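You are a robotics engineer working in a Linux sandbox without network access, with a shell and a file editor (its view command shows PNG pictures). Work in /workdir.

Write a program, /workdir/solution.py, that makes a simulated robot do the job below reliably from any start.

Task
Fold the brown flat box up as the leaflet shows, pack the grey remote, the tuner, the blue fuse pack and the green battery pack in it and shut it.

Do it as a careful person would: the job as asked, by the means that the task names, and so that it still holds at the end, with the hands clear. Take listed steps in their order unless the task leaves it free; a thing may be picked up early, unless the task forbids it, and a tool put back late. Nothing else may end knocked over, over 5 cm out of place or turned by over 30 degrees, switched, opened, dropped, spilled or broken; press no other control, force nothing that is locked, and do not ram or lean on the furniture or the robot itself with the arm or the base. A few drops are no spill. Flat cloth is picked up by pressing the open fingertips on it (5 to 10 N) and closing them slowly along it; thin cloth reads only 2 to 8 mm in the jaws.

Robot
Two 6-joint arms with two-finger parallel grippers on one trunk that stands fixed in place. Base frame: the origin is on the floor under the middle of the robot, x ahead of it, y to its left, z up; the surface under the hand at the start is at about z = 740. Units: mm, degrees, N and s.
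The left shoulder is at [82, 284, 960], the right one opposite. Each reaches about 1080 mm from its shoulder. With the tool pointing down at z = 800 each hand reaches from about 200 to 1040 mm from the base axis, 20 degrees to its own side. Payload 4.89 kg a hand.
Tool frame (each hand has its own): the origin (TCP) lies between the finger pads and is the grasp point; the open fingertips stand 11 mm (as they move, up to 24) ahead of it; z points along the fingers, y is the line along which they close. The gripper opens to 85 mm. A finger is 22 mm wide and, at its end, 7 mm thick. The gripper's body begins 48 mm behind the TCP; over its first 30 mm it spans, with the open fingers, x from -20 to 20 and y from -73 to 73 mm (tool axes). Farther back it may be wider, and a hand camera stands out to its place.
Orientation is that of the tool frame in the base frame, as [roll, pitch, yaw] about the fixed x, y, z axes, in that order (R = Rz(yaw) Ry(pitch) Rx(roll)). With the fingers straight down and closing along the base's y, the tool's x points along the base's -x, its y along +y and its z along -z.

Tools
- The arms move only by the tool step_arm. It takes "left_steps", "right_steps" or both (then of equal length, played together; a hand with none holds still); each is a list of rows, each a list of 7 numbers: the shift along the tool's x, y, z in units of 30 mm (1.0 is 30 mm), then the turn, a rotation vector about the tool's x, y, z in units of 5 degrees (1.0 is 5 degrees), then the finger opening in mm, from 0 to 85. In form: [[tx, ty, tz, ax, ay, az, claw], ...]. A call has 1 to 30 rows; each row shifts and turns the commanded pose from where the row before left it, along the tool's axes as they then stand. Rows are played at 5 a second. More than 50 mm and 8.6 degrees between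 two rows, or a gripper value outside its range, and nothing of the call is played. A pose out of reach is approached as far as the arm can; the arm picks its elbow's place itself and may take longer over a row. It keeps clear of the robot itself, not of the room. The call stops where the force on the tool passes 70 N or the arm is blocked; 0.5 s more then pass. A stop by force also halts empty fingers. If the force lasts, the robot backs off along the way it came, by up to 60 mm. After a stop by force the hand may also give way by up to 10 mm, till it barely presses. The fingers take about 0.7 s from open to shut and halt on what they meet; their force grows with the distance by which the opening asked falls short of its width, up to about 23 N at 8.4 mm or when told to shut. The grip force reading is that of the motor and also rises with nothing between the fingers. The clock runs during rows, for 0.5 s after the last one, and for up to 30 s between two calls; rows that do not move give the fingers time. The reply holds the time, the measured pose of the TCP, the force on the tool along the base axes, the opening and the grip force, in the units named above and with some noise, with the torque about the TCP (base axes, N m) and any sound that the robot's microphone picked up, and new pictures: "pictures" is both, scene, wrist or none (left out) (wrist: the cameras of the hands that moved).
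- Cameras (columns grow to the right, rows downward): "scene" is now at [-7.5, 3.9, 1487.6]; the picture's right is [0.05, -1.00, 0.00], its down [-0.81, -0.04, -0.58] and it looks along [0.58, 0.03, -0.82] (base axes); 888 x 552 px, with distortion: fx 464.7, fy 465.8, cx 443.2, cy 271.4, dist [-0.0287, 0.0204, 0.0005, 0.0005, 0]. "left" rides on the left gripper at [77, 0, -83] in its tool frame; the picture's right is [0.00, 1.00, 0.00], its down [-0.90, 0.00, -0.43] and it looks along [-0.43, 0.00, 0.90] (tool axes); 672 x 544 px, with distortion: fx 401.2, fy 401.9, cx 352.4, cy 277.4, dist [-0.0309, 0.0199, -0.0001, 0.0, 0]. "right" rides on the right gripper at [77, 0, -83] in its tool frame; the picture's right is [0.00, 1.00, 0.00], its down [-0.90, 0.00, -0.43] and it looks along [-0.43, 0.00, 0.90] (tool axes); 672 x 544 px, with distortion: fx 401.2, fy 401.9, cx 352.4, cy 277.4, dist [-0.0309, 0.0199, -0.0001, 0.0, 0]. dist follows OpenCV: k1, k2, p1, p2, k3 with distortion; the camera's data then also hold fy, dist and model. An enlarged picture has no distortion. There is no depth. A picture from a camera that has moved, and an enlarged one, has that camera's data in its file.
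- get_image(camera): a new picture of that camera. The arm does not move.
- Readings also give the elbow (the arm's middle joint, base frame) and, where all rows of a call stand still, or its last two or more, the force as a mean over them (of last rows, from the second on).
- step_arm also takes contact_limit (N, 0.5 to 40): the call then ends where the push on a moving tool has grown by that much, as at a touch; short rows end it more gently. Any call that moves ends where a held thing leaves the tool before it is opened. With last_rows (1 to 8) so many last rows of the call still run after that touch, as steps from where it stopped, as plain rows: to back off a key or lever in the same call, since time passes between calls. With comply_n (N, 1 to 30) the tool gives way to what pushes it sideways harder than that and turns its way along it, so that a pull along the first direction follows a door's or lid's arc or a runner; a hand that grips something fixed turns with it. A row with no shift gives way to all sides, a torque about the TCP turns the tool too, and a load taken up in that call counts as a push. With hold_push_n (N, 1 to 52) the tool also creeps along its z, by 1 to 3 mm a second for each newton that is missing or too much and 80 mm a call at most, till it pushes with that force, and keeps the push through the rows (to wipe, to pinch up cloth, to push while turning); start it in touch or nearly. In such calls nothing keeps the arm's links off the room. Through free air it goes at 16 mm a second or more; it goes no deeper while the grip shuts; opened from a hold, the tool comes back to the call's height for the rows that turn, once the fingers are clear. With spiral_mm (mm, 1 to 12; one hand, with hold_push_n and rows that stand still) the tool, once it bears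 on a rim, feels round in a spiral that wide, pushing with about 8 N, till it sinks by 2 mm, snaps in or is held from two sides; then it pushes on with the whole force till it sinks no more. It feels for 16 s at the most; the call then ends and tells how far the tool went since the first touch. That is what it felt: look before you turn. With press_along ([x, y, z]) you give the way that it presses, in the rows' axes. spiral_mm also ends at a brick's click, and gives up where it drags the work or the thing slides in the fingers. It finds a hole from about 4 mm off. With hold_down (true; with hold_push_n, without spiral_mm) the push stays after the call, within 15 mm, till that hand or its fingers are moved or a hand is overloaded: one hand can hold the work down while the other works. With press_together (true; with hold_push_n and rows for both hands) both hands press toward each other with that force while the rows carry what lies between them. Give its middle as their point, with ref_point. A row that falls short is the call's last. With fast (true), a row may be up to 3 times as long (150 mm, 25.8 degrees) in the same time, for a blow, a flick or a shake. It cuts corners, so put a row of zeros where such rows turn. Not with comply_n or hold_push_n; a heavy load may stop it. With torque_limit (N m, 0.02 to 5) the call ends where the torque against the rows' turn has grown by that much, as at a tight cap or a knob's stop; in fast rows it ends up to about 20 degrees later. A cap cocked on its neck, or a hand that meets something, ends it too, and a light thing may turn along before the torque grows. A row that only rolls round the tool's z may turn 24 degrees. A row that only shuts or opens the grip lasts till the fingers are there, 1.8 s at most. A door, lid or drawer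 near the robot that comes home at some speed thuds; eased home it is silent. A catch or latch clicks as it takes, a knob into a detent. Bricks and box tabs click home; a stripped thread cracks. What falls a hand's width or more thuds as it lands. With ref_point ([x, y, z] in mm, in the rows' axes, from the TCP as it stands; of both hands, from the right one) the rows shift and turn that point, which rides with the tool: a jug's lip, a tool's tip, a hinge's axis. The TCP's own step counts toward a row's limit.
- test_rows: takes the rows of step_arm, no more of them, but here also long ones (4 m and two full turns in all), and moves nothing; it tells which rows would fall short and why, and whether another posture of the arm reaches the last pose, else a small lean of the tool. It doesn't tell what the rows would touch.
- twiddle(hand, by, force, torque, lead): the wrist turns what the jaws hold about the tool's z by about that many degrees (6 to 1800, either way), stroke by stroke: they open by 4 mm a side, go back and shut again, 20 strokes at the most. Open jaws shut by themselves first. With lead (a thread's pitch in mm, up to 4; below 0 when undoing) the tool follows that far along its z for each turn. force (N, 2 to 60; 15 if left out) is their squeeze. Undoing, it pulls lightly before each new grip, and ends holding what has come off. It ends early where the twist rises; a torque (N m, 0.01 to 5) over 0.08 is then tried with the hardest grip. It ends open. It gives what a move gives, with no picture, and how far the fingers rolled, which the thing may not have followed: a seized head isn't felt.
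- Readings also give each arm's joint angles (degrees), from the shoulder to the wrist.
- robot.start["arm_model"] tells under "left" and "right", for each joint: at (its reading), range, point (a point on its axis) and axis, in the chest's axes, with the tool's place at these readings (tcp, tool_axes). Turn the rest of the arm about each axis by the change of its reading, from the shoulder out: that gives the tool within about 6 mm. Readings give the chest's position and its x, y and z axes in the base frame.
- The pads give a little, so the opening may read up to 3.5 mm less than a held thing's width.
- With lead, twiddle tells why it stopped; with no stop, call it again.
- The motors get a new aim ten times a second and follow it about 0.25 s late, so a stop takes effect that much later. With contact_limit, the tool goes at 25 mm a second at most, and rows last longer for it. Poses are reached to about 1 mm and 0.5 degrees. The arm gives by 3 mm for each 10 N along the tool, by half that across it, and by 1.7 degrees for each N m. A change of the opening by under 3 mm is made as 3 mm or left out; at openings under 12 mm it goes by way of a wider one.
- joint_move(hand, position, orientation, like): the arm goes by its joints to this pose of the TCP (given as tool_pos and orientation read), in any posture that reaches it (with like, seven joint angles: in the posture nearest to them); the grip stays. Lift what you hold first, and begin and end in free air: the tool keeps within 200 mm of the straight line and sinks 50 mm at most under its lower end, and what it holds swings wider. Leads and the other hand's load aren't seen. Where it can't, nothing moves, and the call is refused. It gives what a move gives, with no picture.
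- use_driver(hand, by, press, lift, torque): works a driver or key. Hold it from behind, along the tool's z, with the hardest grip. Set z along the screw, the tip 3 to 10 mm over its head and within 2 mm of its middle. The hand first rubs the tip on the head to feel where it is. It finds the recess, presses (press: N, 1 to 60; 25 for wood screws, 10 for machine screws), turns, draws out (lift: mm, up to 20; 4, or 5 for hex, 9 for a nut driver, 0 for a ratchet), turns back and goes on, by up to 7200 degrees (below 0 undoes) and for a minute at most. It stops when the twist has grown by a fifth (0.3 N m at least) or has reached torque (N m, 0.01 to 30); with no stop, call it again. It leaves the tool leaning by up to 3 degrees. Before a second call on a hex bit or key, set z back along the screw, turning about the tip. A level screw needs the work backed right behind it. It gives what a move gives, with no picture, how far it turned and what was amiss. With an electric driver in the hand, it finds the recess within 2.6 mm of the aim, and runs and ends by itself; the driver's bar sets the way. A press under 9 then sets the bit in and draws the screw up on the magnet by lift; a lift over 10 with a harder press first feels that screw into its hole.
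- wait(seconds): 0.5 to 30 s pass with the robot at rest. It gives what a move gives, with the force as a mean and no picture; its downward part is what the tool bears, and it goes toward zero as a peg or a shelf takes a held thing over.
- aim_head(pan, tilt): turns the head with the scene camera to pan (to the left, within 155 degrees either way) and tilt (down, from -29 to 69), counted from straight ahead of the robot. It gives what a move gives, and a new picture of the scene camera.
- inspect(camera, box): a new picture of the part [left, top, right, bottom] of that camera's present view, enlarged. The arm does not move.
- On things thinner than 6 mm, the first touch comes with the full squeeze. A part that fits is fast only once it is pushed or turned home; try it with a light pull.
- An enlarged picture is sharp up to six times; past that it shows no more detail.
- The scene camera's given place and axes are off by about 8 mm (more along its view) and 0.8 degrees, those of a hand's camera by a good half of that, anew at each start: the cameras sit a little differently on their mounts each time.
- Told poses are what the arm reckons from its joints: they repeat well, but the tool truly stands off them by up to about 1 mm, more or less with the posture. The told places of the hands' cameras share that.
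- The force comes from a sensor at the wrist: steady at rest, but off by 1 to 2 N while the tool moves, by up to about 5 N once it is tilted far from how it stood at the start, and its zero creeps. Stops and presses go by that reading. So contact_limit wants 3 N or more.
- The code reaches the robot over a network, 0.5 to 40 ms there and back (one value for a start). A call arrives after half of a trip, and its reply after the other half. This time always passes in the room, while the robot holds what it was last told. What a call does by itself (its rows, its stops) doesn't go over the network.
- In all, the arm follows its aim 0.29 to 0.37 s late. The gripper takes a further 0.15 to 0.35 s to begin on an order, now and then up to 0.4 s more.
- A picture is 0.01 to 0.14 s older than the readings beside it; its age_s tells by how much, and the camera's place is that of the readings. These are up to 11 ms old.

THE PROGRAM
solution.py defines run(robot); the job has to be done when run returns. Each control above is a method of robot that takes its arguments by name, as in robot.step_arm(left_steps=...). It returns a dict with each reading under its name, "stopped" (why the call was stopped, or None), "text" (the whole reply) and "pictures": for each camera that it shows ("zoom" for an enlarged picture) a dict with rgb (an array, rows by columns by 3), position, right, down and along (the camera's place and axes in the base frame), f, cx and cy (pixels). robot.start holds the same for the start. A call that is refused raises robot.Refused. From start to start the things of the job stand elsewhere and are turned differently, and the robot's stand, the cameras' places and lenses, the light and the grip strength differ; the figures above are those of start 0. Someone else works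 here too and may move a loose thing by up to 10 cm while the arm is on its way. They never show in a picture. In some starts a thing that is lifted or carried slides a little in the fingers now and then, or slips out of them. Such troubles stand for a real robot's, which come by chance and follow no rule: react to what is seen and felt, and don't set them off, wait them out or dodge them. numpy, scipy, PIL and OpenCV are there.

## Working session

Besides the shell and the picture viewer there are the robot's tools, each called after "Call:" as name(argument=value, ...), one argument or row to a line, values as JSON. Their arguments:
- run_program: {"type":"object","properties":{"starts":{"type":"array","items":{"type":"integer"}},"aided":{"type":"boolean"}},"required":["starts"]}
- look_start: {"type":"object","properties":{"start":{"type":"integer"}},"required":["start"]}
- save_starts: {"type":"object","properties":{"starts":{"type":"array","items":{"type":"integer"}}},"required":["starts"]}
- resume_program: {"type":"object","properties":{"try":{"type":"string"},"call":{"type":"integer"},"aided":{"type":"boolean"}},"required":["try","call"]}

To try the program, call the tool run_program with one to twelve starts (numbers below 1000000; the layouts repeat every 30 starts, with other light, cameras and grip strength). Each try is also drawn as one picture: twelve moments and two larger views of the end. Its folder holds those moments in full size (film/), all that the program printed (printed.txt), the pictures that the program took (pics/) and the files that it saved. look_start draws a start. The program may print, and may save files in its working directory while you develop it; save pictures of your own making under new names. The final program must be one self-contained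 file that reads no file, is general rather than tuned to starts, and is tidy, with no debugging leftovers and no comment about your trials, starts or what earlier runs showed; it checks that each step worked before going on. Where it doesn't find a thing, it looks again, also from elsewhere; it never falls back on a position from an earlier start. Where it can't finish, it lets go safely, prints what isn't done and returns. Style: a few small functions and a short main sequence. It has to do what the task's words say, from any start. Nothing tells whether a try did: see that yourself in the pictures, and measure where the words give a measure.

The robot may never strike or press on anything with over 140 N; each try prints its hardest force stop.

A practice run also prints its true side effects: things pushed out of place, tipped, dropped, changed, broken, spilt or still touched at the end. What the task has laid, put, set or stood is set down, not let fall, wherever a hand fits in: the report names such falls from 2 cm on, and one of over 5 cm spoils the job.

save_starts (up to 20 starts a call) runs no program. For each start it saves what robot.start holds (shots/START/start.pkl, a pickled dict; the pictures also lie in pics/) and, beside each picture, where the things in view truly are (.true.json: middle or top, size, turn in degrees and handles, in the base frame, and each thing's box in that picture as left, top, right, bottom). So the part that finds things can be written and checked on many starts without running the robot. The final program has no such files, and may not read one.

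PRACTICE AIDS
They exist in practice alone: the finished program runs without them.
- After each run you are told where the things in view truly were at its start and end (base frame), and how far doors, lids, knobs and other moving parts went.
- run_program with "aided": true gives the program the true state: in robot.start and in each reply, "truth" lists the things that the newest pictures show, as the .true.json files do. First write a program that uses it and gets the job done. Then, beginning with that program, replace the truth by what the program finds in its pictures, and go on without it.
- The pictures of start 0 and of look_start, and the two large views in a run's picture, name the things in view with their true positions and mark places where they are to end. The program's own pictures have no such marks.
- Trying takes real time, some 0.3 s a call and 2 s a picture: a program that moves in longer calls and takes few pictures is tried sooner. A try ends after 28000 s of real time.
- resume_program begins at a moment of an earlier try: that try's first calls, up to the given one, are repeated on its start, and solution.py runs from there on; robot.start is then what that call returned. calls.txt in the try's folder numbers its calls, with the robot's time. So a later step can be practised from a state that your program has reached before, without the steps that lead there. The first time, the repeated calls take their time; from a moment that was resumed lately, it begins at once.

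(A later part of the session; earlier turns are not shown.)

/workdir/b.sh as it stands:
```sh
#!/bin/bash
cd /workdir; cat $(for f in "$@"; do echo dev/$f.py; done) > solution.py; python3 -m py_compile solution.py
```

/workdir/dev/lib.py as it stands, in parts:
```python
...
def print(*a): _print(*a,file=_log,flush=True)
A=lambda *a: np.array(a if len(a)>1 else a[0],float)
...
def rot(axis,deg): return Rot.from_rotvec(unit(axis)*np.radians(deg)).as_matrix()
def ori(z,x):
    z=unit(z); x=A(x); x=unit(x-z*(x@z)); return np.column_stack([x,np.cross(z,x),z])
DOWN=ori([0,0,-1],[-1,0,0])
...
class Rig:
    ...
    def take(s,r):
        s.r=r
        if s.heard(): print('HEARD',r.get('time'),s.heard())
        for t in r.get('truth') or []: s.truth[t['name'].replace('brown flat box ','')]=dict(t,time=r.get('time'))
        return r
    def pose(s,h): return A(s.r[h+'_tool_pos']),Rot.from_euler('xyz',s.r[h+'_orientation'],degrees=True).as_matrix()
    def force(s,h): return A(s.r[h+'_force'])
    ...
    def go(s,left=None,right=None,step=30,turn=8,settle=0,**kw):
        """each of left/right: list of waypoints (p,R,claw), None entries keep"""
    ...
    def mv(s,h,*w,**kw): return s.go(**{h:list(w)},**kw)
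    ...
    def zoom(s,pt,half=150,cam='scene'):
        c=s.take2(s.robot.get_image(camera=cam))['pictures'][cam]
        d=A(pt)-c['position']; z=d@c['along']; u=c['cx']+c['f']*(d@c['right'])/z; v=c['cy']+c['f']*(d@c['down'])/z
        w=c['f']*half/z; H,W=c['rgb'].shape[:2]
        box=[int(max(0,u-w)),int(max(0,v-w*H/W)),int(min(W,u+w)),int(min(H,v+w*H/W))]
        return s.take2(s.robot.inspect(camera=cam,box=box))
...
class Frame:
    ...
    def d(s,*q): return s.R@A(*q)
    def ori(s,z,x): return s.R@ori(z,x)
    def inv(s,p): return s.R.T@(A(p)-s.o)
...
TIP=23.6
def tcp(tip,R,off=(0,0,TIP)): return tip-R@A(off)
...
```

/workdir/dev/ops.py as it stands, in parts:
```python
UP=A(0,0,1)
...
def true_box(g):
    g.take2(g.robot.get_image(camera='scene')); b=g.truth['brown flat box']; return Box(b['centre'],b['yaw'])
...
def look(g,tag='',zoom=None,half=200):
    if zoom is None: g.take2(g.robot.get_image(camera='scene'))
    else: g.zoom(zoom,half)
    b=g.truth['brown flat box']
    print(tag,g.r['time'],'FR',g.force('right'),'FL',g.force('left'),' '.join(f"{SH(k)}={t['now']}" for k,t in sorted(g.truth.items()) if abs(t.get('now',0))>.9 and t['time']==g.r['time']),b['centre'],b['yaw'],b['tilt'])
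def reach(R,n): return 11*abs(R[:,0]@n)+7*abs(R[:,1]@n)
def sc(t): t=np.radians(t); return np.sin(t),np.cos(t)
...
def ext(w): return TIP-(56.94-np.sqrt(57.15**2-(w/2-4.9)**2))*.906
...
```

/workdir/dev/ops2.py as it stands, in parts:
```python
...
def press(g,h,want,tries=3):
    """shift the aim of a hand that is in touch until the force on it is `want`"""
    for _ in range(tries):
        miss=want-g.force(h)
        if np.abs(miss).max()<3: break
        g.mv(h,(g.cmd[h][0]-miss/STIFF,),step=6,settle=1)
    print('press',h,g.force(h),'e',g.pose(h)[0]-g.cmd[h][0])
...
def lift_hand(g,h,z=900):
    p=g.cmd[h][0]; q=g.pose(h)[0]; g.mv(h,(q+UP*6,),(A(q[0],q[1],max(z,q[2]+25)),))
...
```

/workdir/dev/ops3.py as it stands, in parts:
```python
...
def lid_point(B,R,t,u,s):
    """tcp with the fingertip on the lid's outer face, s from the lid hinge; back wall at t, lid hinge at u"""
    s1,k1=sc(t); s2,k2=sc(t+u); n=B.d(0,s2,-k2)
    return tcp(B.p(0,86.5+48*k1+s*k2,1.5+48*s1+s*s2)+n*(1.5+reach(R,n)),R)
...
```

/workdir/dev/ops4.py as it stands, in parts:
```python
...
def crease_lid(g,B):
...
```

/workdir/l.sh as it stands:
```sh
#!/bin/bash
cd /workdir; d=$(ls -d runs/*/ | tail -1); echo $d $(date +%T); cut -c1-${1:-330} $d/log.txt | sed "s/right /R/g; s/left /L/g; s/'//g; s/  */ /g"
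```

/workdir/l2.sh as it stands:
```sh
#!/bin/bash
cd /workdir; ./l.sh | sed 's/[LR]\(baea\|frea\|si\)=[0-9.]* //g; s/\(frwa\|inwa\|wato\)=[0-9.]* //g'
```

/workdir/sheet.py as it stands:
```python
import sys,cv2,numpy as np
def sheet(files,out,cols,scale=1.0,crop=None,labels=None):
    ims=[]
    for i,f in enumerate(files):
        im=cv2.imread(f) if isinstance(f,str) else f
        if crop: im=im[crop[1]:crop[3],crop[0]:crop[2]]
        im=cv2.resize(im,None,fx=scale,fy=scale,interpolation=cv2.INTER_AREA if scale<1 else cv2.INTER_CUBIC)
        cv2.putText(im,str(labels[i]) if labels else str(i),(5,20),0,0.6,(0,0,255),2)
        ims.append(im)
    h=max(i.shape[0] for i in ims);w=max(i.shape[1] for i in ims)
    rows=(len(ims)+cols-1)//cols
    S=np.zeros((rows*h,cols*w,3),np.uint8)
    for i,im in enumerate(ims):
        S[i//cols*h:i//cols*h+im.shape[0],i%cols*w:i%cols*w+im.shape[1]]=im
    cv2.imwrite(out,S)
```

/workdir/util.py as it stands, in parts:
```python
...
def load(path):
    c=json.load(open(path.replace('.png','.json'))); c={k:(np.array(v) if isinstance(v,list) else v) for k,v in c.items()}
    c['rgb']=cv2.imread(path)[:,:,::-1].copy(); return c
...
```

Call:
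resume_program(
  try="025_start0",
  call=153,
  aided=true,
)

```text
start 0: the program ran to its end; ended at 423 s after 117 calls; force stops 0; side effects: none; picture: runs/030_start0/film.png
truly, at the start (base frame, mm): brown flat box middle [499.0, -30.0, 741.0], turned 4.0 degrees; grey remote middle [445.0, -311.0, 749.0], turned -52.0 degrees; brown flat box inside top [499.0, -28.0, 743.0], turned 4.0 degrees; tuner middle [598.0, -258.0, 748.0], turned -133.0 degrees; blue fuse pack middle [585.0, 486.0, 751.0], turned -156.0 degrees; green battery pack middle [593.0, 410.0, 749.0], turned -44.0 degrees; brown flat box wall top middle [509.0, -168.0, 741.0], turned to -0.0 degrees (shut 90.0, open 0.0); brown flat box inner wall middle [511.0, -194.0, 741.0], turned to -0.0 degrees (shut 90.0, open 0.0); brown flat box front wall middle [507.0, -140.0, 741.0], turned to -0.0 degrees (shut 90.0, open 0.0); brown flat box right front ear middle [632.0, -133.0, 741.0], turned to -0.0 degrees (shut 90.0, open 0.0); brown flat box left front ear middle [382.0, -151.0, 741.0], turned to -0.0 degrees (shut 90.0, open 0.0); brown flat box right side middle [624.0, -20.0, 741.0], turned to 0.0 degrees (shut 90.0, open 0.0); brown flat box right lid wing middle [598.0, 198.0, 741.0], turned to 0.0 degrees (shut 90.0, open 0.0); brown flat box lid flap middle [475.0, 287.0, 741.0], turned to 0.0 degrees (shut 90.0, open 0.0); brown flat box left side middle [373.0, -39.0, 741.0], turned to 0.0 degrees (shut 90.0, open 0.0); brown flat box back wall middle [491.0, 81.0, 741.0], turned to -0.0 degrees (shut 90.0, open 0.0)
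truly, at the end (base frame, mm): brown flat box middle [501.0, -37.0, 741.0], turned 3.0 degrees; grey remote middle [445.0, -311.0, 749.0], turned -52.0 degrees; brown flat box inside top [501.0, -35.0, 743.0], turned 3.0 degrees; tuner middle [598.0, -258.0, 748.0], turned -133.0 degrees; blue fuse pack middle [585.0, 486.0, 751.0], turned -156.0 degrees; green battery pack middle [593.0, 410.0, 749.0], turned -44.0 degrees; brown flat box lid flap middle [488.0, 257.0, 767.0], turned to 97.5 degrees (shut 90.0, open 0.0); brown flat box lid middle [491.0, 179.0, 745.0], turned to -0.6 degrees (shut 90.0, open 0.0); brown flat box back wall middle [496.0, 74.0, 742.0], turned to 2.1 degrees (shut 90.0, open 0.0); brown flat box right lid wing middle [587.0, 186.0, 764.0], turned to 93.4 degrees (shut 90.0, open 0.0); brown flat box left back ear middle [423.0, 41.0, 766.0], turned to 94.7 degrees (shut 90.0, open 0.0); brown flat box right back ear middle [572.0, 48.0, 766.0], turned to 94.4 degrees (shut 90.0, open 0.0); brown flat box left lid wing middle [376.0, 177.0, 746.0], turned to 0.7 degrees (shut 90.0, open 0.0); brown flat box left side middle [399.0, -41.0, 766.0], turned to 89.2 degrees (shut 90.0, open 0.0); brown flat box right side middle [603.0, -32.0, 766.0], turned to 89.2 degrees (shut 90.0, open 0.0); brown flat box wall top middle [505.0, -120.0, 790.0], turned to 89.2 degrees (shut 90.0, open 0.0)
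truly, parts that move: brown flat box wall top turns from 90 (shut) to 0 (open) degrees: -0 at the start, -0 to 89.4 on the way, 89.2 at the end; brown flat box inner wall turns from 90 (shut) to 0 (open) degrees: -0 at the start, -0 to 90 on the way, 90 at the end; brown flat box front wall turns from 90 (shut) to 0 (open) degrees: -0 at the start, -0 to 90.5 on the way, 89.4 at the end; brown flat box right front ear turns from 90 (shut) to 0 (open) degrees: -0 at the start, -0 to 90.1 on the way, 89.6 at the end; brown flat box left front ear turns from 90 (shut) to 0 (open) degrees: -0 at the start, -0 to 90.1 on the way, 89.6 at the end; brown flat box right side turns from 90 (shut) to 0 (open) degrees: 0 at the start, 0 to 89.3 on the way, 89.2 at the end; brown flat box right lid wing turns from 90 (shut) to 0 (open) degrees: 0 at the start, 0 to 165.2 on the way, 93.4 at the end; brown flat box lid flap turns from 90 (shut) to 0 (open) degrees: 0 at the start, 0 to 169 on the way, 97.5 at the end
```

```bash
cd /workdir; ./l.sh | sed 's/[LR]\(frea\|si\)=[0-9.]* //g; s/\(frwa\|inwa\)=[0-9.]* //g'
```

```text
runs/030_start0/ 20:40:15
press R[-2.2 0.5 25.1] e [ 1.1 -0.6 9.4]
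ear 243.2 FR [-2.2 0.4 24.9] FL [-1.5 0. 0. ] Lbaea=76.0 Rbaea=170.5 wato=89.4 [503.0, -35.0, 741.0] 3.0 0
ear 253.6 FR [-2.1 0.4 24.7] FL [0.4 0.3 0.1] Lbaea=171.3 Rbaea=95.7 wato=89.4 [503.0, -35.0, 741.0] 3.0 0
<> {wall top: 89.4, Rfront ear: 89.6, Lfront ear: 89.6, inner wall: 89.8, front wall: 89.4, Rside: 89.3, Lside: 89.3, Rback ear: 95.7, Lback ear: 96.1} [([503.0, -35.0, 741.0], 3.0, 0)]
[(Rback ear, 95.7), (Lback ear, 96.1)]
press L[-0.4 -0.7 39.8] e [ 2.7 -0.1 13.9]
press L[-0.9 4.6 39.8] e [ 2.8 1.2 13.9]
0 270.1 FR [ 0.4 -0.6 0.5] FL [-1. 4.6 39.6] Lbaea=96.0 Rbaea=95.7 wato=89.4 [502.0, -36.0, 741.0] 3.0 0
30 274.5 FR [ 0.1 -11.5 6. ] FL [-0.3 5.2 39. ] bawa=29.6 Lbaea=95.4 Rbaea=95.1 wato=89.3 [502.0, -25.0, 784.0] 3.0 30
60 276.8 FR [-0.6 -7. 11.4] FL [-0.3 4.9 39.4] bawa=59.8 Lbaea=94.9 Rbaea=94.6 wato=89.3 [501.0, 7.0, 816.0] 3.0 60
88 279.1 FR [ 1. 0.1 12.2] FL [-0.3 4.5 39.3] bawa=87.7 Lbaea=94.8 Rbaea=94.4 wato=89.3 [499.0, 47.0, 828.0] 3.0 88
60 281.4 FR [-0.8 -5.6 11.9] FL [-0.8 4.7 39.4] bawa=60.1 Lbaea=94.7 Rbaea=94.4 wato=89.3 [501.0, 7.0, 817.0] 3.0 60
30 283.7 FR [ -0.5 -10.6 8.4] FL [-0.7 5.1 39.7] bawa=30.0 Lbaea=94.7 Rbaea=94.4 wato=89.3 [502.0, -25.0, 785.0] 3.0 30
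-1 286.0 FR [ 0.4 -13.4 8.2] FL [-1.1 5.3 39.5] Lbaea=94.7 Rbaea=94.4 wato=89.3 [503.0, -36.0, 741.0] 3.0 0
F off 289.4 FR [ 0.1 0.4 -0.1] FL [-0.9 4.9 39.9] Lbaea=94.7 Rbaea=94.4 wato=89.2 [503.0, -36.0, 742.0] 3.0 0
L off 291.1 FR [0.1 0.5 0.2] FL [-0.2 -0.2 -0.2] bawa=1.0 Lbaea=94.7 Rbaea=94.4 wato=89.2 [502.0, -36.0, 741.0] 3.0 0
press R[-1.2 -0.4 45.3] e [ 3.2 0.4 21.5]
press R[-7. -1.3 48.9] e [ 2. 0.4 22.2]
card top 742.9 [0.1 1.1 7. ]
off -0.2 [-0.7 0.3 0.9]
edge 0.7 z 1.4 f [17.7 0.2 1.2] c 6.3 holder [-7.6 -1.4 49.4]
lifted [12.7 0.8 11. ]
top 168 [1.9 0.8 3.9]
wing 332.7 FR [-6.7 -1. 48.4] FL [-0.3 0. 0. ] bawa=1.1 Lbaea=94.7 Rbaea=94.4 Rliwi=93.5 wato=89.2 [502.0, -36.0, 743.0] 3.0 1
press R[ 6.2 0.7 46.6] e [ 6.4 0.7 22.2]
card top 743.1 [-3.3 -2.1 8.8]
off 0.0 [-0.5 0.2 0.5]
edge -3.1 z 2.0 f [-16.8 -1.5 0.4] c 5.5 holder [ 6.8 1.1 45.7]
lifted [-1. -0.1 -0.1]
press R[ 5.7 1.2 46.2] e [ 6.3 0.7 22.2]
card top 743.1 [-1.4 1.7 8.8]
off 0.5 [-0.4 0.2 0.7]
edge -2.9 z 2.6 f [-15.8 -0.8 0.7] c 6.0 holder [ 6.9 1.1 46. ]
lifted [-0.7 0.2 -0.1]
press R[ 5.9 1. 46.1] e [ 6.2 0.7 22.2]
card top 742.9 [-3.8 -0.6 8.9]
off 0.4 [-0.1 0.3 0.8]
edge -0.6 z 0.3 f [-15.3 -1.3 0.7] c 6.6 holder [ 6.5 1. 46.1]
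lifted [-0.8 0.2 0.5]
top 168 [-0.4 -0.1 0.7]
wing 390.5 FR [ 5.9 0.4 45.4] FL [-0.6 0.3 0.3] bawa=1.2 Lbaea=94.7 Rbaea=94.4 Rliwi=93.4 wato=89.2 [502.0, -36.0, 743.0] 3.0 1
press R[ 0.7 -6. 47.9] e [ 5.3 -1.1 22.7]
card top 742.9 [-0.6 -2. 7.8]
off -0.1 [-0.1 0. 1.2]
edge 0.2 z 0.6 f [-4.2 17.4 2.5] c 4.2 holder [ 1.4 -6.2 47.4]
lifted [-6.6 12.4 12.2]
top 172 [0.4 2.5 4.1]
flap 421.8 FR [ 0.6 -5.7 48. ] FL [0.1 0.3 0. ] bawa=1.2 Lbaea=94.7 lifl=97.5 Rbaea=94.4 Rliwi=93.4 wato=89.2 [502.0, -36.0, 743.0] 3.0 1
F off 423.5 FR [-1.1 0.8 -0.6] FL [0.2 0.4 0.5] bawa=2.1 Lbaea=94.7 lifl=97.5 Rbaea=94.4 Rliwi=93.4 wato=89.2 [501.0, -37.0, 741.0] 3.0 0
```

```bash
cd /workdir; grep -n " 291\.\| 289\." runs/030_start0/calls.txt; python3 - <<'EOF'
import json
for t in json.load(open('/workdir/shots/0/pics/000_scene.true.json'))['things']:
    if not t['name'].startswith('brown flat box ') or 'inside' in t['name']: print(t)
EOF
cat >> dev/ops4.py <<'EOF'
def squeeze_to(g,h,out,N,step=3.5):
    for _ in range(7):
        f=g.force(h)@out
        if f>N*.85: break
        g.mv(h,(g.cmd[h][0]-out*min(step,max(1.5,(N-f)/2.8)),),settle=1)
def squeeze_edge(g,h,probe_pt,edge_pt,out,R,holder,N,dz=1.2,HN=48):
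    probe=tcp(probe_pt+UP*3,R); aim=tcp(edge_pt+out*reach(R,out),R)
    g.mv(h,(probe+UP*75,R,0),(probe+UP*5,))
    press(g,holder,UP*HN-out*N/2,2)
    g.mv(h,(probe-UP*3,),step=4,settle=1)
    z=g.pose(h)[0][2]-3; print('card top',round(z+3-TIP,1),g.force(h)); aim[2]=z+dz
    g.mv(h,(probe+UP*7,),(aim+out*6+UP*9,),(aim+out*6+UP*4,),(aim+out*6+UP*2,),settle=1)
    off=g.pose(h)[0][2]-g.cmd[h][0][2]; aim[2]-=off
    g.mv(h,(aim+out*6,),(aim+out*3,),(aim,),settle=1)
    squeeze_to(g,h,out,3.5,2); p=g.pose(h)[0]
    print('touch',round((p-aim)@out,1),'z',round(p[2]-z,1),'f',g.force(h),'off',round(off,1))
    g.mv(h,(g.cmd[h][0]-UP*(p[2]-z+1.5),),settle=1)
    squeeze_to(g,h,out,N)
    p=g.pose(h)[0]; c=(p-g.cmd[h][0])@out
    print('edge',round((p-aim)@out,1),'z',round(p[2]-z,1),'f',g.force(h),'c',round(c,1),'holder',g.force(holder))
    return c
def edge_lift(g,h,hinge,out,L,R,holder,N=17,top=60,shifts=(0,)):
    along=np.cross(out,UP)
    for i,dz in enumerate((1.2,.6,1.8)):
        H=hinge+along*shifts[i%len(shifts)]
        c=squeeze_edge(g,h,H,H+out*L,out,R,holder,N,dz)
        p0=g.cmd[h][0]+out*c+UP*1.5
        def at(t,c): s,k=sc(t); return p0+out*((L-c)*k-L)+UP*(L-c)*s
        g.mv(h,*[(at(t,c),) for t in [*range(0,30,3),*range(30,top+1,5)]]); f=g.force(h); print('lifted',f)
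        g.mv(h,(at(top,-8),),(at(top,-8)+out*(L*(1-sc(top)[1])+8),))
        if f@out>3: return
ITEMS={'grey remote':((125,42,19),(49,4),'Y'),'tuner':((74,42,17),(-35,-32),'X'),'blue fuse pack':((50,36,22),(-52,36),'Y'),'green battery pack':((55,32,18),(-3,36),'Y')}
def pack(g,name):
    (l,w,hgt),(X,Y),axis=ITEMS[name]; B=true_box(g); t=g.truth[name]; c=A(t['centre']); print(name,t['size'],t['yaw'])
    h='left' if c[1]>B.o[1] else 'right'
    yaw=t['yaw']+(90 if t['size'][1]>t['size'][0] else 0); a=rot(UP,yaw)@A(1,0,0)
    if a[0]>0: a=-a
    R=ori(-UP,a); b=B.d(1,0,0) if axis=='X' else B.d(0,1,0)
    if axis=='X': b=-b
    else: b=b*(1 if (b[1]>0)==(h=='left') else -1)
    R2=ori(-UP,b); z=740+5+ext(w)
    p=A(c[0],c[1],z); g.mv(h,(A(*g.cmd[h][0][:2],880),),(p+UP*100,R,w+30),(p,),step=40)
    g.mv(h,(None,None,w-9),settle=1); print('gap',g.r[h+'_finger_gap'])
    q=B.p(X,Y,z-740+3)
    g.mv(h,(p+UP*66,),(q+UP*63,R2),(q+UP*8,))
    g.mv(h,(q-UP*4,),step=3,contact_limit=4); print('down',g.pose(h)[0]-q,g.force(h),g.r[h+'_finger_gap'])
    g.mv(h,(None,None,w+6),settle=1); g.mv(h,(q+UP*90,))
    g.mv(h,(B.p(0,0,0)+A(0,250 if h=='left' else -250,170),),step=45)
    B=true_box(g); print('placed',B.inv(g.truth[name]['centre']),g.truth[name]['yaw']-true_yaw(g))
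def true_yaw(g): return g.truth['brown flat box']['yaw']
EOF
cat > dev/e8.py <<'EOF'
def run(robot):
    g=Rig(robot); B=true_box(g); F,L=B.F,B.L
    crease_lid(g,B)
    g.go(**{L:(B.p(0,260,170),),F:(B.p(0,-250,170),DOWN)},step=45)
    for name in ITEMS: pack(g,name)
    look(g,'packed',B.p(0,20,20),200)
EOF
./b.sh lib ops ops2 ops3 ops4 e8
```

```text
195:195 289.4 s step_arm
196:196 289.4 s get_image
197:197 291.1 s step_arm
198:198 291.1 s get_image
199:199 291.2 s get_image
{'name': 'brown flat box', 'centre': [499.0, -30.0, 741.0], 'size': [203.0, 173.0, 3.0], 'yaw': 4.0, 'tilt': 0, 'foot_top_z': [740.0, 743.0], 'box': [432, 243, 529, 335]}
{'name': 'grey remote', 'centre': [445.0, -311.0, 749.0], 'size': [42.0, 125.0, 19.0], 'yaw': -52.0, 'tilt': 0, 'foot_top_z': [740.0, 759.0], 'box': [598, 284, 665, 344]}
{'name': 'brown flat box inside', 'top': [499.0, -28.0, 743.0], 'size': [176.0, 136.0], 'yaw': 4.0}
{'name': 'tuner', 'centre': [598.0, -258.0, 748.0], 'size': [42.0, 74.0, 17.0], 'yaw': -133.0, 'tilt': 0, 'foot_top_z': [740.0, 757.0], 'box': [570, 233, 607, 266]}
{'name': 'blue fuse pack', 'centre': [585.0, 486.0, 751.0], 'size': [50.0, 36.0, 22.0], 'yaw': -156.0, 'tilt': 0, 'foot_top_z': [740.0, 762.0], 'box': [216, 227, 241, 256]}
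{'name': 'green battery pack', 'centre': [593.0, 410.0, 749.0], 'size': [55.0, 32.0, 18.0], 'yaw': -44.0, 'tilt': 0, 'foot_top_z': [740.0, 758.0], 'box': [249, 226, 282, 253]}
```

```bash
cd /workdir; python3 - <<'EOF'
s=open('dev/ops4.py').read()
s=s.replace("else: b=b*(1 if (b[1]>0)==(h=='left') else -1)","else: b=b*np.sign(b@a)")
open('dev/ops4.py','w').write(s)
EOF
./b.sh lib ops ops2 ops3 ops4 e8
```

```text
(no output)
```

Call:
resume_program(
  try="030_start0",
  call=199,
  aided=true,
)

```text
start 0: the program ran to its end; ended at 474 s after 101 calls; force stops 0; side effects: none; picture: runs/031_start0/film.png
truly, at the start (base frame, mm): brown flat box middle [499.0, -30.0, 741.0], turned 4.0 degrees; grey remote middle [445.0, -311.0, 749.0], turned -52.0 degrees; brown flat box inside top [499.0, -28.0, 743.0], turned 4.0 degrees; tuner middle [598.0, -258.0, 748.0], turned -133.0 degrees; blue fuse pack middle [585.0, 486.0, 751.0], turned -156.0 degrees; green battery pack middle [593.0, 410.0, 749.0], turned -44.0 degrees; brown flat box wall top middle [509.0, -168.0, 741.0], turned to -0.0 degrees (shut 90.0, open 0.0); brown flat box inner wall middle [511.0, -194.0, 741.0], turned to -0.0 degrees (shut 90.0, open 0.0); brown flat box front wall middle [507.0, -140.0, 741.0], turned to -0.0 degrees (shut 90.0, open 0.0); brown flat box right front ear middle [632.0, -133.0, 741.0], turned to -0.0 degrees (shut 90.0, open 0.0); brown flat box left front ear middle [382.0, -151.0, 741.0], turned to -0.0 degrees (shut 90.0, open 0.0); brown flat box right side middle [624.0, -20.0, 741.0], turned to 0.0 degrees (shut 90.0, open 0.0); brown flat box right lid wing middle [598.0, 198.0, 741.0], turned to 0.0 degrees (shut 90.0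, open 0.0); brown flat box lid flap middle [475.0, 287.0, 741.0], turned to 0.0 degrees (shut 90.0, open 0.0); brown flat box left side middle [373.0, -39.0, 741.0], turned to 0.0 degrees (shut 90.0, open 0.0); brown flat box back wall middle [491.0, 81.0, 741.0], turned to -0.0 degrees (shut 90.0, open 0.0)
truly, at the end (base frame, mm): brown flat box middle [501.0, -36.0, 741.0], turned 3.0 degrees; grey remote middle [552.0, -29.0, 752.0], turned 2.0 degrees; brown flat box inside top [501.0, -35.0, 743.0], turned 3.0 degrees; tuner middle [468.0, -70.0, 751.0], turned -87.0 degrees; blue fuse pack middle [444.0, -4.0, 754.0], turned -88.0 degrees; green battery pack middle [496.0, -1.0, 752.0], turned -87.0 degrees; brown flat box lid flap middle [487.0, 258.0, 766.0], turned to 97.6 degrees (shut 90.0, open 0.0); brown flat box lid middle [490.0, 179.0, 745.0], turned to -0.6 degrees (shut 90.0, open 0.0); brown flat box right lid wing middle [586.0, 187.0, 764.0], turned to 93.7 degrees (shut 90.0, open 0.0); brown flat box left lid wing middle [394.0, 178.0, 764.0], turned to 92.6 degrees (shut 90.0, open 0.0); brown flat box wall top middle [504.0, -120.0, 790.0], turned to 89.2 degrees (shut 90.0, open 0.0); brown flat box front wall middle [505.0, -123.0, 766.0], turned to 89.4 degrees (shut 90.0, open 0.0); brown flat box back wall middle [495.0, 74.0, 742.0], turned to 1.9 degrees (shut 90.0, open 0.0); brown flat box inner wall middle [504.0, -116.0, 766.0], turned to 90.0 degrees (shut 90.0, open 0.0); brown flat box left front ear middle [432.0, -123.0, 766.0], turned to 89.6 degrees (shut 90.0, open 0.0); brown flat box right back ear middle [572.0, 48.0, 766.0], turned to 94.4 degrees (shut 90.0, open 0.0)
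truly, parts that move: brown flat box wall top turns from 90 (shut) to 0 (open) degrees: -0 at the start, -0 to 89.4 on the way, 89.2 at the end; brown flat box inner wall turns from 90 (shut) to 0 (open) degrees: -0 at the start, -0 to 90 on the way, 90 at the end; brown flat box front wall turns from 90 (shut) to 0 (open) degrees: -0 at the start, -0 to 90.5 on the way, 89.4 at the end; brown flat box right front ear turns from 90 (shut) to 0 (open) degrees: -0 at the start, -0 to 90.1 on the way, 89.6 at the end; brown flat box left front ear turns from 90 (shut) to 0 (open) degrees: -0 at the start, -0 to 90.1 on the way, 89.6 at the end; brown flat box right side turns from 90 (shut) to 0 (open) degrees: 0 at the start, 0 to 89.3 on the way, 89.2 at the end; brown flat box right lid wing turns from 90 (shut) to 0 (open) degrees: 0 at the start, 0 to 165.5 on the way, 93.7 at the end; brown flat box lid flap turns from 90 (shut) to 0 (open) degrees: 0 at the start, 0 to 169.1 on the way, 97.6 at the end
```

```bash
cd /workdir; ./l2.sh; d=$(ls -d runs/*/ | tail -1); ls $d/pics | tail -4; tail -2 $d/calls.txt
```

```text
runs/031_start0/ 20:49:20
press R[-1.5 0. 45.8] e [ 2.9 0.8 22.6]
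press R[-6.9 -1.2 49.2] e [ 1.5 0.8 23.3]
card top 742.9 [-2.7 1.2 8. ]
touch 1.1 z 1.3 f [3.7 0.3 1.1] off 0.4
edge 0.8 z 0.5 f [17.9 0.5 1.5] c 6.0 holder [-8. -1.2 49.6]
lifted [10.8 0.7 9.1]
top 168 [1.1 1.3 3.8]
wing 334.8 FR [-6.8 -0.8 49. ] FL [-0.8 0.2 0. ] bawa=1.0 Rliwi=93.7 [502.0, -36.0, 743.0] 3.0 1
press R[ 6.6 1. 46.4] e [ 5.7 1.2 23.2]
card top 743.0 [-1.4 0.8 10.3]
touch -2.5 z 1.3 f [-3. 0. 0.4] off -0.0
edge -2.8 z 0.2 f [-18.1 -0.1 9.7] c 5.3 holder [ 7. 1.1 45.6]
lifted [-7.5 0.2 3.4]
top 168 [-0.1 0.2 5.1]
wing 369.3 FR [ 6.8 0.9 46. ] FL [-0.3 0.2 0. ] bawa=1.0 Lliwi=92.6 Rliwi=93.7 [502.0, -36.0, 743.0] 3.0 1
press R[ 2. -5.5 48. ] e [ 4.5 -0.7 23.5]
card top 742.7 [-1.7 1. 9.8]
touch 0.6 z 1.0 f [-0.4 3.9 1.2] off 0.0
edge 0.3 z 0.6 f [-1.8 17. 4.8] c 5.3 holder [ 1.8 -6. 48.1]
lifted [-6.3 14.1 13.5]
top 172 [-1.5 1.9 3.7]
flap 401.7 FR [ 2.1 -5.1 47.5] FL [0.1 0.2 0.1] bawa=1.0 Lliwi=92.6 lifl=97.6 Rliwi=93.7 [502.0, -36.0, 743.0] 3.0 1
F off 403.4 FR [-0.9 0.7 -0.4] FL [-0.3 -0.2 0.2] bawa=1.9 Lliwi=92.6 lifl=97.6 Rliwi=93.7 [501.0, -36.0, 741.0] 3.0 0
grey remote [42.0, 125.0, 19.0] -52.0
gap 41.9
down [-0.8 0.5 -0.3] [0.1 0.9 1.1] 41.9
placed [48.3 4.5 12. ] 0.0
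tuner [42.0, 74.0, 17.0] -133.0
gap 41.9
down [0.2 0.3 1. ] [0.5 0.5 0.7] 41.9
placed [-34.7 -32.2 11. ] -90.0
blue fuse pack [50.0, 36.0, 22.0] -156.0
gap 35.3
down [-0.1 -0.1 -0. ] [-0.2 -0.1 1.3] 35.3
placed [-52.3 34.8 14. ] -90.0
green battery pack [55.0, 32.0, 18.0] -44.0
gap 32.0
down [-0.4 0.1 -0. ] [0.2 0. 1.2] 32.0
placed [-3.2 35.2 12. ] -90.0
packed 473.9 FR [0.4 0. 0.2] FL [0.4 0. 0.6] bawa=1.9 Lliwi=92.6 lifl=97.6 Rliwi=93.7 [501.0, -36.0, 741.0] 3.0 0
343_scene.json
343_scene.png
344_zoom.json
344_zoom.png
299 473.9 s get_image
300 474.0 s inspect
```

View /workdir/runs/031_start0/pics/344_zoom.png

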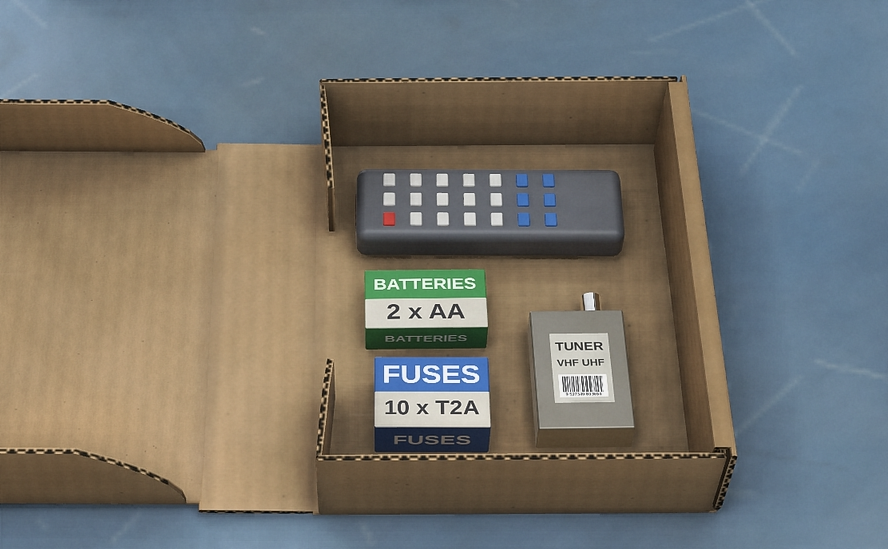

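```bash
cd /workdir; cat >> dev/ops4.py <<'EOF'
def shut(g,B):
    F,L=B.F,B.L
    RH=B.ori([0,0.35,-1],[0,-1,0]); RY=B.ori([0,0,-1],[0,1,0]); out=B.d(0,1,0)
    p=tcp(B.p(0,-93,47),RH)
    g.go(**{F:(p+UP*60,RH,0),L:(tcp(B.p(0,320,110),RY),RY,0)}); g.mv(F,(p+UP*8,)); g.mv(F,(p-UP*4,),step=4,settle=1); press(g,F,UP*22-out*3); look(g,'held',B.p(0,-60,50),120)
    e=tcp(B.p(0,299.1+11,1.5),RY); g.mv(L,(e+out*8+UP*20,),(e+out*8,),(e+out*3,),settle=1); squeeze_to(g,L,out,6.5,2); look(g,'squeezed')
    H=tcp(B.p(0,86.5+11,1.5),RY); ax=np.cross(out,UP); t0=0
    for t in (20,45,70):
        v=g.cmd[L][0]-H
        g.mv(L,*[(H+rot(ax,a-t0)@v,) for a in np.linspace(t0,t,7)[1:]],settle=1); look(g,f'{t}'); t0=t
    v=g.cmd[L][0]-H
    g.mv(L,(H+rot(ax,-15)@v,),(H+rot(ax,-30)@v,),(H+rot(ax,-40)@v*1.1,),(H+rot(ax,-55)@v*1.15,)); look(g,'rest',B.p(0,150,60),250)
    g.mv(L,*[(lid_point(B,RY,t,0,140),) for t in range(15,91,8)]); look(g,'up')
    for u in (20,35,45,55,65,72,78,84,88):
        g.mv(L,(lid_point(B,RY,90,u,140),),step=8,settle=1); look(g,f'u{u}',B.p(0,-20,50) if u in (45,72,88) else None,170)
    for d in (4,8,12):
        g.mv(L,(lid_point(B,RY,90,90,140)-UP*d,),step=3,settle=1); look(g,f'press{d}')
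    lift_hand(g,L,900); lift_hand(g,F,900); g.take(g.robot.wait(seconds=3)); look(g,'end',B.p(0,0,30),170)
EOF
cat > dev/e9.py <<'EOF'
def run(robot):
    g=Rig(robot); B=true_box(g); shut(g,B)
EOF
./b.sh lib ops ops2 ops3 ops4 e9
```

```text
(no output)
```

Call:
resume_program(
  try="031_start0",
  call=300,
  aided=true,
)

```text
start 0: the program ran to its end; ended at 528 s after 56 calls; force stops 3, the hardest at 77 N; side effects: none; picture: runs/032_start0/film.png
truly, at the start (base frame, mm): brown flat box middle [499.0, -30.0, 741.0], turned 4.0 degrees; grey remote middle [445.0, -311.0, 749.0], turned -52.0 degrees; brown flat box inside top [499.0, -28.0, 743.0], turned 4.0 degrees; tuner middle [598.0, -258.0, 748.0], turned -133.0 degrees; blue fuse pack middle [585.0, 486.0, 751.0], turned -156.0 degrees; green battery pack middle [593.0, 410.0, 749.0], turned -44.0 degrees; brown flat box wall top middle [509.0, -168.0, 741.0], turned to -0.0 degrees (shut 90.0, open 0.0); brown flat box inner wall middle [511.0, -194.0, 741.0], turned to -0.0 degrees (shut 90.0, open 0.0); brown flat box front wall middle [507.0, -140.0, 741.0], turned to -0.0 degrees (shut 90.0, open 0.0); brown flat box right front ear middle [632.0, -133.0, 741.0], turned to -0.0 degrees (shut 90.0, open 0.0); brown flat box left front ear middle [382.0, -151.0, 741.0], turned to -0.0 degrees (shut 90.0, open 0.0); brown flat box right side middle [624.0, -20.0, 741.0], turned to 0.0 degrees (shut 90.0, open 0.0); brown flat box right lid wing middle [598.0, 198.0, 741.0], turned to 0.0 degrees (shut 90.0, open 0.0); brown flat box lid flap middle [475.0, 287.0, 741.0], turned to 0.0 degrees (shut 90.0, open 0.0); brown flat box left side middle [373.0,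 -39.0, 741.0], turned to 0.0 degrees (shut 90.0, open 0.0); brown flat box back wall middle [491.0, 81.0, 741.0], turned to -0.0 degrees (shut 90.0, open 0.0)
truly, at the end (base frame, mm): brown flat box middle [501.0, -35.0, 741.0], turned 3.0 degrees; grey remote middle [553.0, -27.0, 752.0], turned 2.0 degrees; brown flat box inside top [501.0, -33.0, 743.0], turned 3.0 degrees; tuner middle [469.0, -68.0, 751.0], turned -87.0 degrees; blue fuse pack middle [444.0, -3.0, 754.0], turned -88.0 degrees; green battery pack middle [496.0, 1.0, 752.0], turned -87.0 degrees; brown flat box wall top middle [506.0, -118.0, 790.0], turned to 88.9 degrees (shut 90.0, open 0.0); brown flat box front wall middle [506.0, -122.0, 766.0], turned to 89.4 degrees (shut 90.0, open 0.0); brown flat box inner wall middle [505.0, -114.0, 766.0], turned to 90.3 degrees (shut 90.0, open 0.0); brown flat box left front ear middle [433.0, -122.0, 766.0], turned to 89.6 degrees (shut 90.0, open 0.0); brown flat box right front ear middle [578.0, -114.0, 766.0], turned to 89.6 degrees (shut 90.0, open 0.0); brown flat box left side middle [400.0, -40.0, 766.0], turned to 89.2 degrees (shut 90.0, open 0.0); brown flat box right side middle [603.0, -30.0, 766.0], turned to 89.2 degrees (shut 90.0, open 0.0); brown flat box right back ear middle [572.0, 50.0, 766.0], turned to 94.4 degrees (shut 90.0, open 0.0); brown flat box left back ear middle [422.0, 42.0, 766.0], turned to 94.7 degrees (shut 90.0, open 0.0); brown flat box back wall middle [496.0, 76.0, 744.0], turned to 5.8 degrees (shut 90.0, open 0.0)
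truly, parts that move: brown flat box wall top turns from 90 (shut) to 0 (open) degrees: -0 at the start, -0 to 89.2 on the way, 88.9 at the end; brown flat box inner wall turns from 90 (shut) to 0 (open) degrees: -0 at the start, -0 to 90.3 on the way, 90.3 at the end; brown flat box front wall turns from 90 (shut) to 0 (open) degrees: -0 at the start, -0 to 90.5 on the way, 89.4 at the end; brown flat box right front ear turns from 90 (shut) to 0 (open) degrees: -0 at the start, -0 to 90 on the way, 89.6 at the end; brown flat box left front ear turns from 90 (shut) to 0 (open) degrees: -0 at the start, -0 to 90 on the way, 89.6 at the end; brown flat box right side turns from 90 (shut) to 0 (open) degrees: 0 at the start, 0 to 89.2 on the way, 89.2 at the end; brown flat box right lid wing turns from 90 (shut) to 0 (open) degrees: 0 at the start, 0 to 165.5 on the way, 93.7 at the end; brown flat box lid flap turns from 90 (shut) to 0 (open) degrees: 0 at the start, 0 to 169.1 on the way, 97.6 at the end
```

```bash
cd /workdir; ./l2.sh; d=$(ls -d runs/*/ | tail -1); python3 -c "
import glob,sys
from sheet import sheet
f=sorted(glob.glob('$d/pics/*zoom.png')); sheet(f,'pics/s.png',3,0.65)"
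```

```text
runs/032_start0/ 20:55:28
press R[-1.9 -1.7 21.9] e [ 2.4 -0.4 8.4]
held 481.7 FR [-1.9 -1.7 21.9] FL [0.5 0.3 0.5] Lliwi=92.6 lifl=97.6 [501.0, -36.0, 741.0] 3.0 0
squeezed 486.8 FR [-1.8 -1.7 22.1] FL [-1.8 5.8 0.6] Lliwi=92.5 lifl=97.6 Rliwi=93.7 [501.0, -36.0, 741.0] 3.0 0
20 488.9 FR [-1.7 -1.7 22.1] FL [0.2 1.7 0.2] Lliwi=92.5 lifl=97.6 Rliwi=93.7 [501.0, -36.0, 741.0] 3.0 0
45 491.0 FR [-1.8 -1.4 21.9] FL [-0.2 1.2 0.2] Lliwi=92.5 li=3.6 lifl=97.6 Rliwi=93.7 [501.0, -36.0, 741.0] 3.0 0
70 493.1 FR [-1.9 -1.5 22.1] FL [-0.2 1.3 0.4] Lliwi=92.5 li=7.3 lifl=97.6 Rliwi=93.7 [501.0, -36.0, 741.0] 3.0 0
rest 495.6 FR [-1.7 -1.6 21.7] FL [0.1 0.5 0.7] Lliwi=92.5 li=-1.2 lifl=97.6 [501.0, -36.0, 741.0] 3.0 0
up 498.7 FR [-1.6 -0.8 21.8] FL [-0.3 1.2 0.7] bawa=5.7 [501.0, -36.0, 741.0] 3.0 0
u20 501.2 FR [-1.5 -1.3 22.4] FL [0.1 0.7 0.6] bawa=5.7 [501.0, -36.0, 741.0] 3.0 0
u35 503.1 FR [-1.4 -1.2 21.9] FL [0.1 0.9 0.4] bawa=5.7 [501.0, -36.0, 741.0] 3.0 0
u45 504.7 FR [-1.4 -1.1 22.5] FL [0.3 1.2 0.7] bawa=5.7 [501.0, -36.0, 741.0] 3.0 0
u55 506.4 FR [-1.4 -1.4 21.8] FL [-0.2 0.9 0.7] bawa=5.7 [501.0, -36.0, 741.0] 3.0 0
u65 508.1 FR [-1.4 -1.3 21.6] FL [0.2 0.3 0.8] bawa=5.7 [501.0, -36.0, 741.0] 3.0 0
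u72 509.6 FR [-1.5 -1.3 22. ] FL [0.1 1. 0.4] bawa=5.7 [501.0, -36.0, 741.0] 3.0 0
u78 510.9 FR [ 0.3 -3. 20.6] FL [-1.7 3.2 19.3] bawa=5.7 [501.0, -36.0, 741.0] 3.0 0
u84 512.2 FR [ 1.5 -3.6 19. ] FL [-4.2 4. 46.2] bawa=5.7 [501.0, -36.0, 741.0] 3.0 0
u88 513.5 FR [ 3.2 -4.6 18.3] FL [-6.9 4. 64.5] bawa=5.7 [501.0, -36.0, 741.0] 3.0 0
STOP stopped in row 4 (Lhand): the force on the tool passed its limit a
press4 514.7 FR [-2.9 0.7 3.9] FL [-0.3 1.4 3.7] bawa=5.8 [501.0, -36.0, 741.0] 3.0 0
STOP stopped in row 15 (Lhand): the force on the tool passed its limit 
press8 518.1 FR [-4.2 0.3 5.2] FL [-0.6 -0.8 5.1] bawa=5.8 [501.0, -35.0, 741.0] 3.0 0
STOP stopped in row 14 (Lhand): the force on the tool passed its limit 
press12 521.4 FR [-4.8 -0.1 6.1] FL [ 0.3 -1. 4.4] bawa=5.8 [501.0, -35.0, 741.0] 3.0 0
end 527.6 FR [ 4.7 0.1 -42.2] FL [-5.4 1. 41.4] bawa=5.8 [501.0, -35.0, 741.0] 3.0 0
```

View /workdir/pics/s.png

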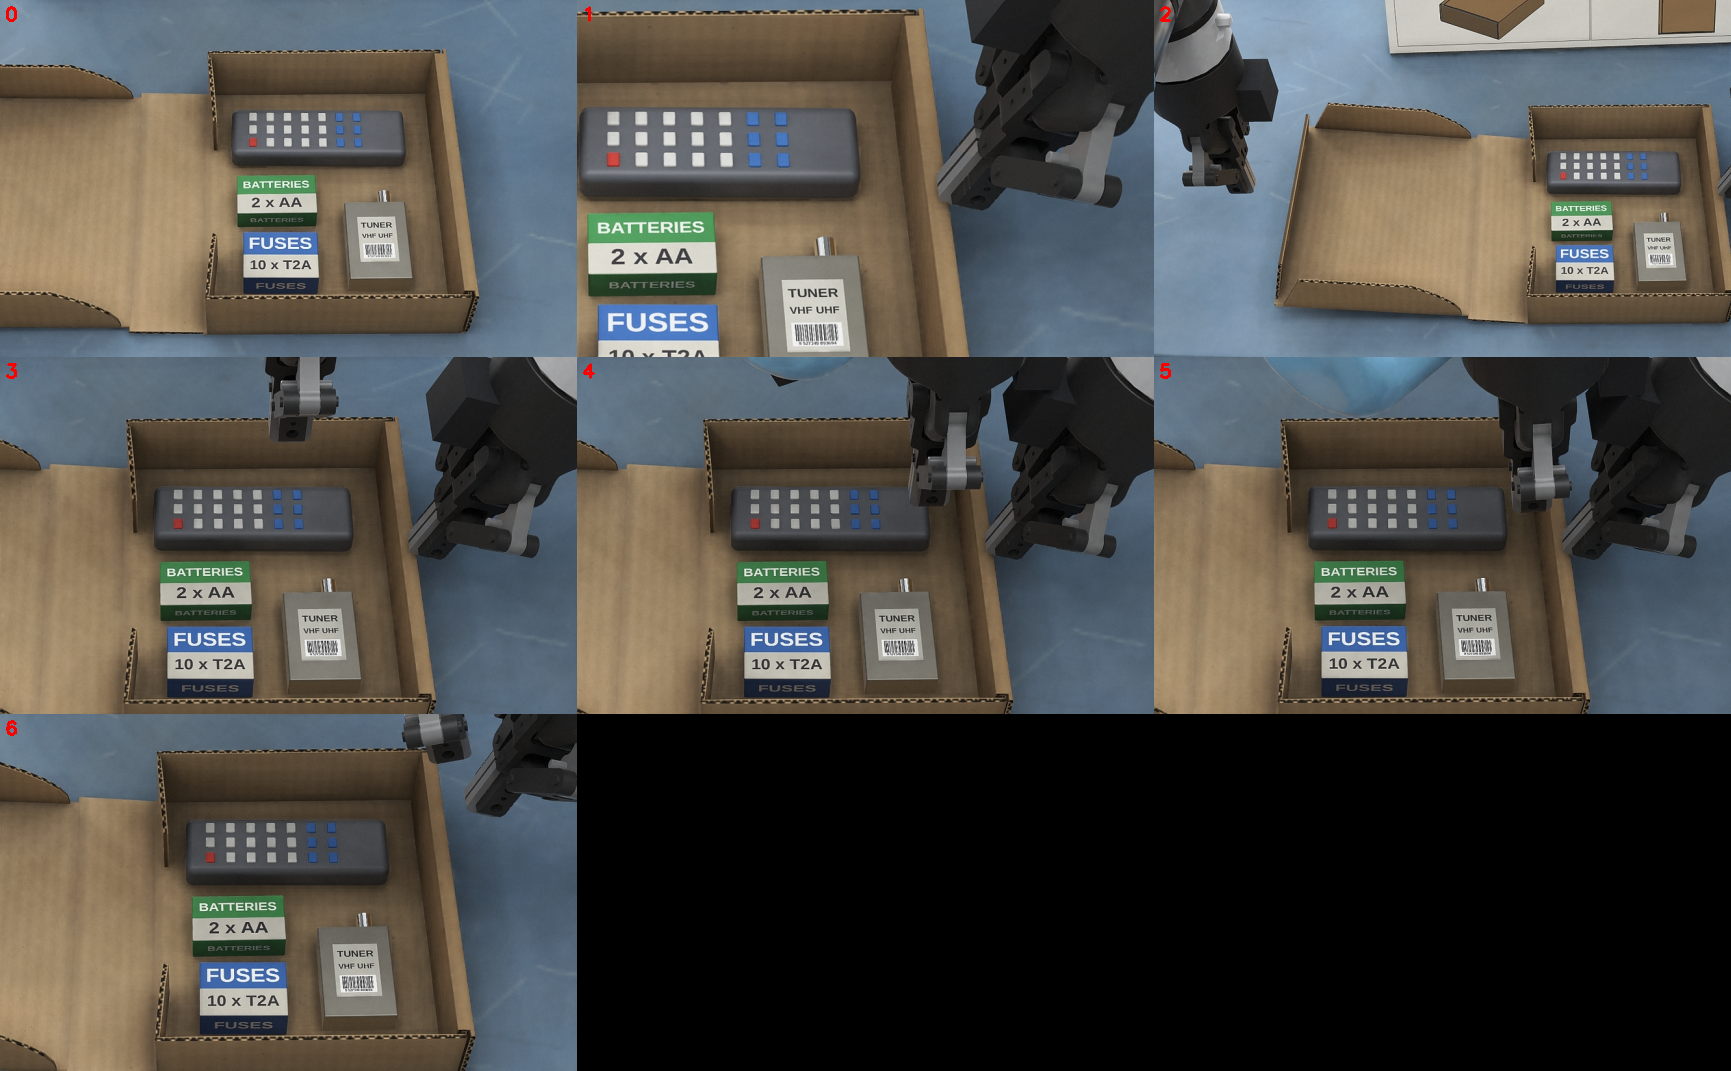

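```bash
cd /workdir; d=runs/032_start0; ls $d/pics/*.png | tr '\n' ' '; python3 -c "
import glob,sys
from sheet import sheet
f=sorted(glob.glob('$d/pics/*scene.png'))[2:9]; sheet(f,'pics/s.png',4,1.3,crop=(230,100,570,380),labels=[x[-13:] for x in f])"
```

```text
runs/032_start0/pics/350_zoom.png runs/032_start0/pics/351_scene.png runs/032_start0/pics/357_scene.png runs/032_start0/pics/358_zoom.png runs/032_start0/pics/363_scene.png runs/032_start0/pics/365_scene.png runs/032_start0/pics/367_scene.png runs/032_start0/pics/369_scene.png runs/032_start0/pics/371_scene.png runs/032_start0/pics/372_zoom.png runs/032_start0/pics/374_scene.png runs/032_start0/pics/376_scene.png runs/032_start0/pics/378_scene.png runs/032_start0/pics/380_scene.png runs/032_start0/pics/381_zoom.png runs/032_start0/pics/383_scene.png runs/032_start0/pics/385_scene.png runs/032_start0/pics/387_scene.png runs/032_start0/pics/388_zoom.png runs/032_start0/pics/390_scene.png runs/032_start0/pics/392_scene.png runs/032_start0/pics/394_scene.png runs/032_start0/pics/395_zoom.png runs/032_start0/pics/397_scene.png runs/032_start0/pics/399_scene.png runs/032_start0/pics/401_scene.png runs/032_start0/pics/405_scene.png runs/032_start0/pics/406_zoom.png 
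```

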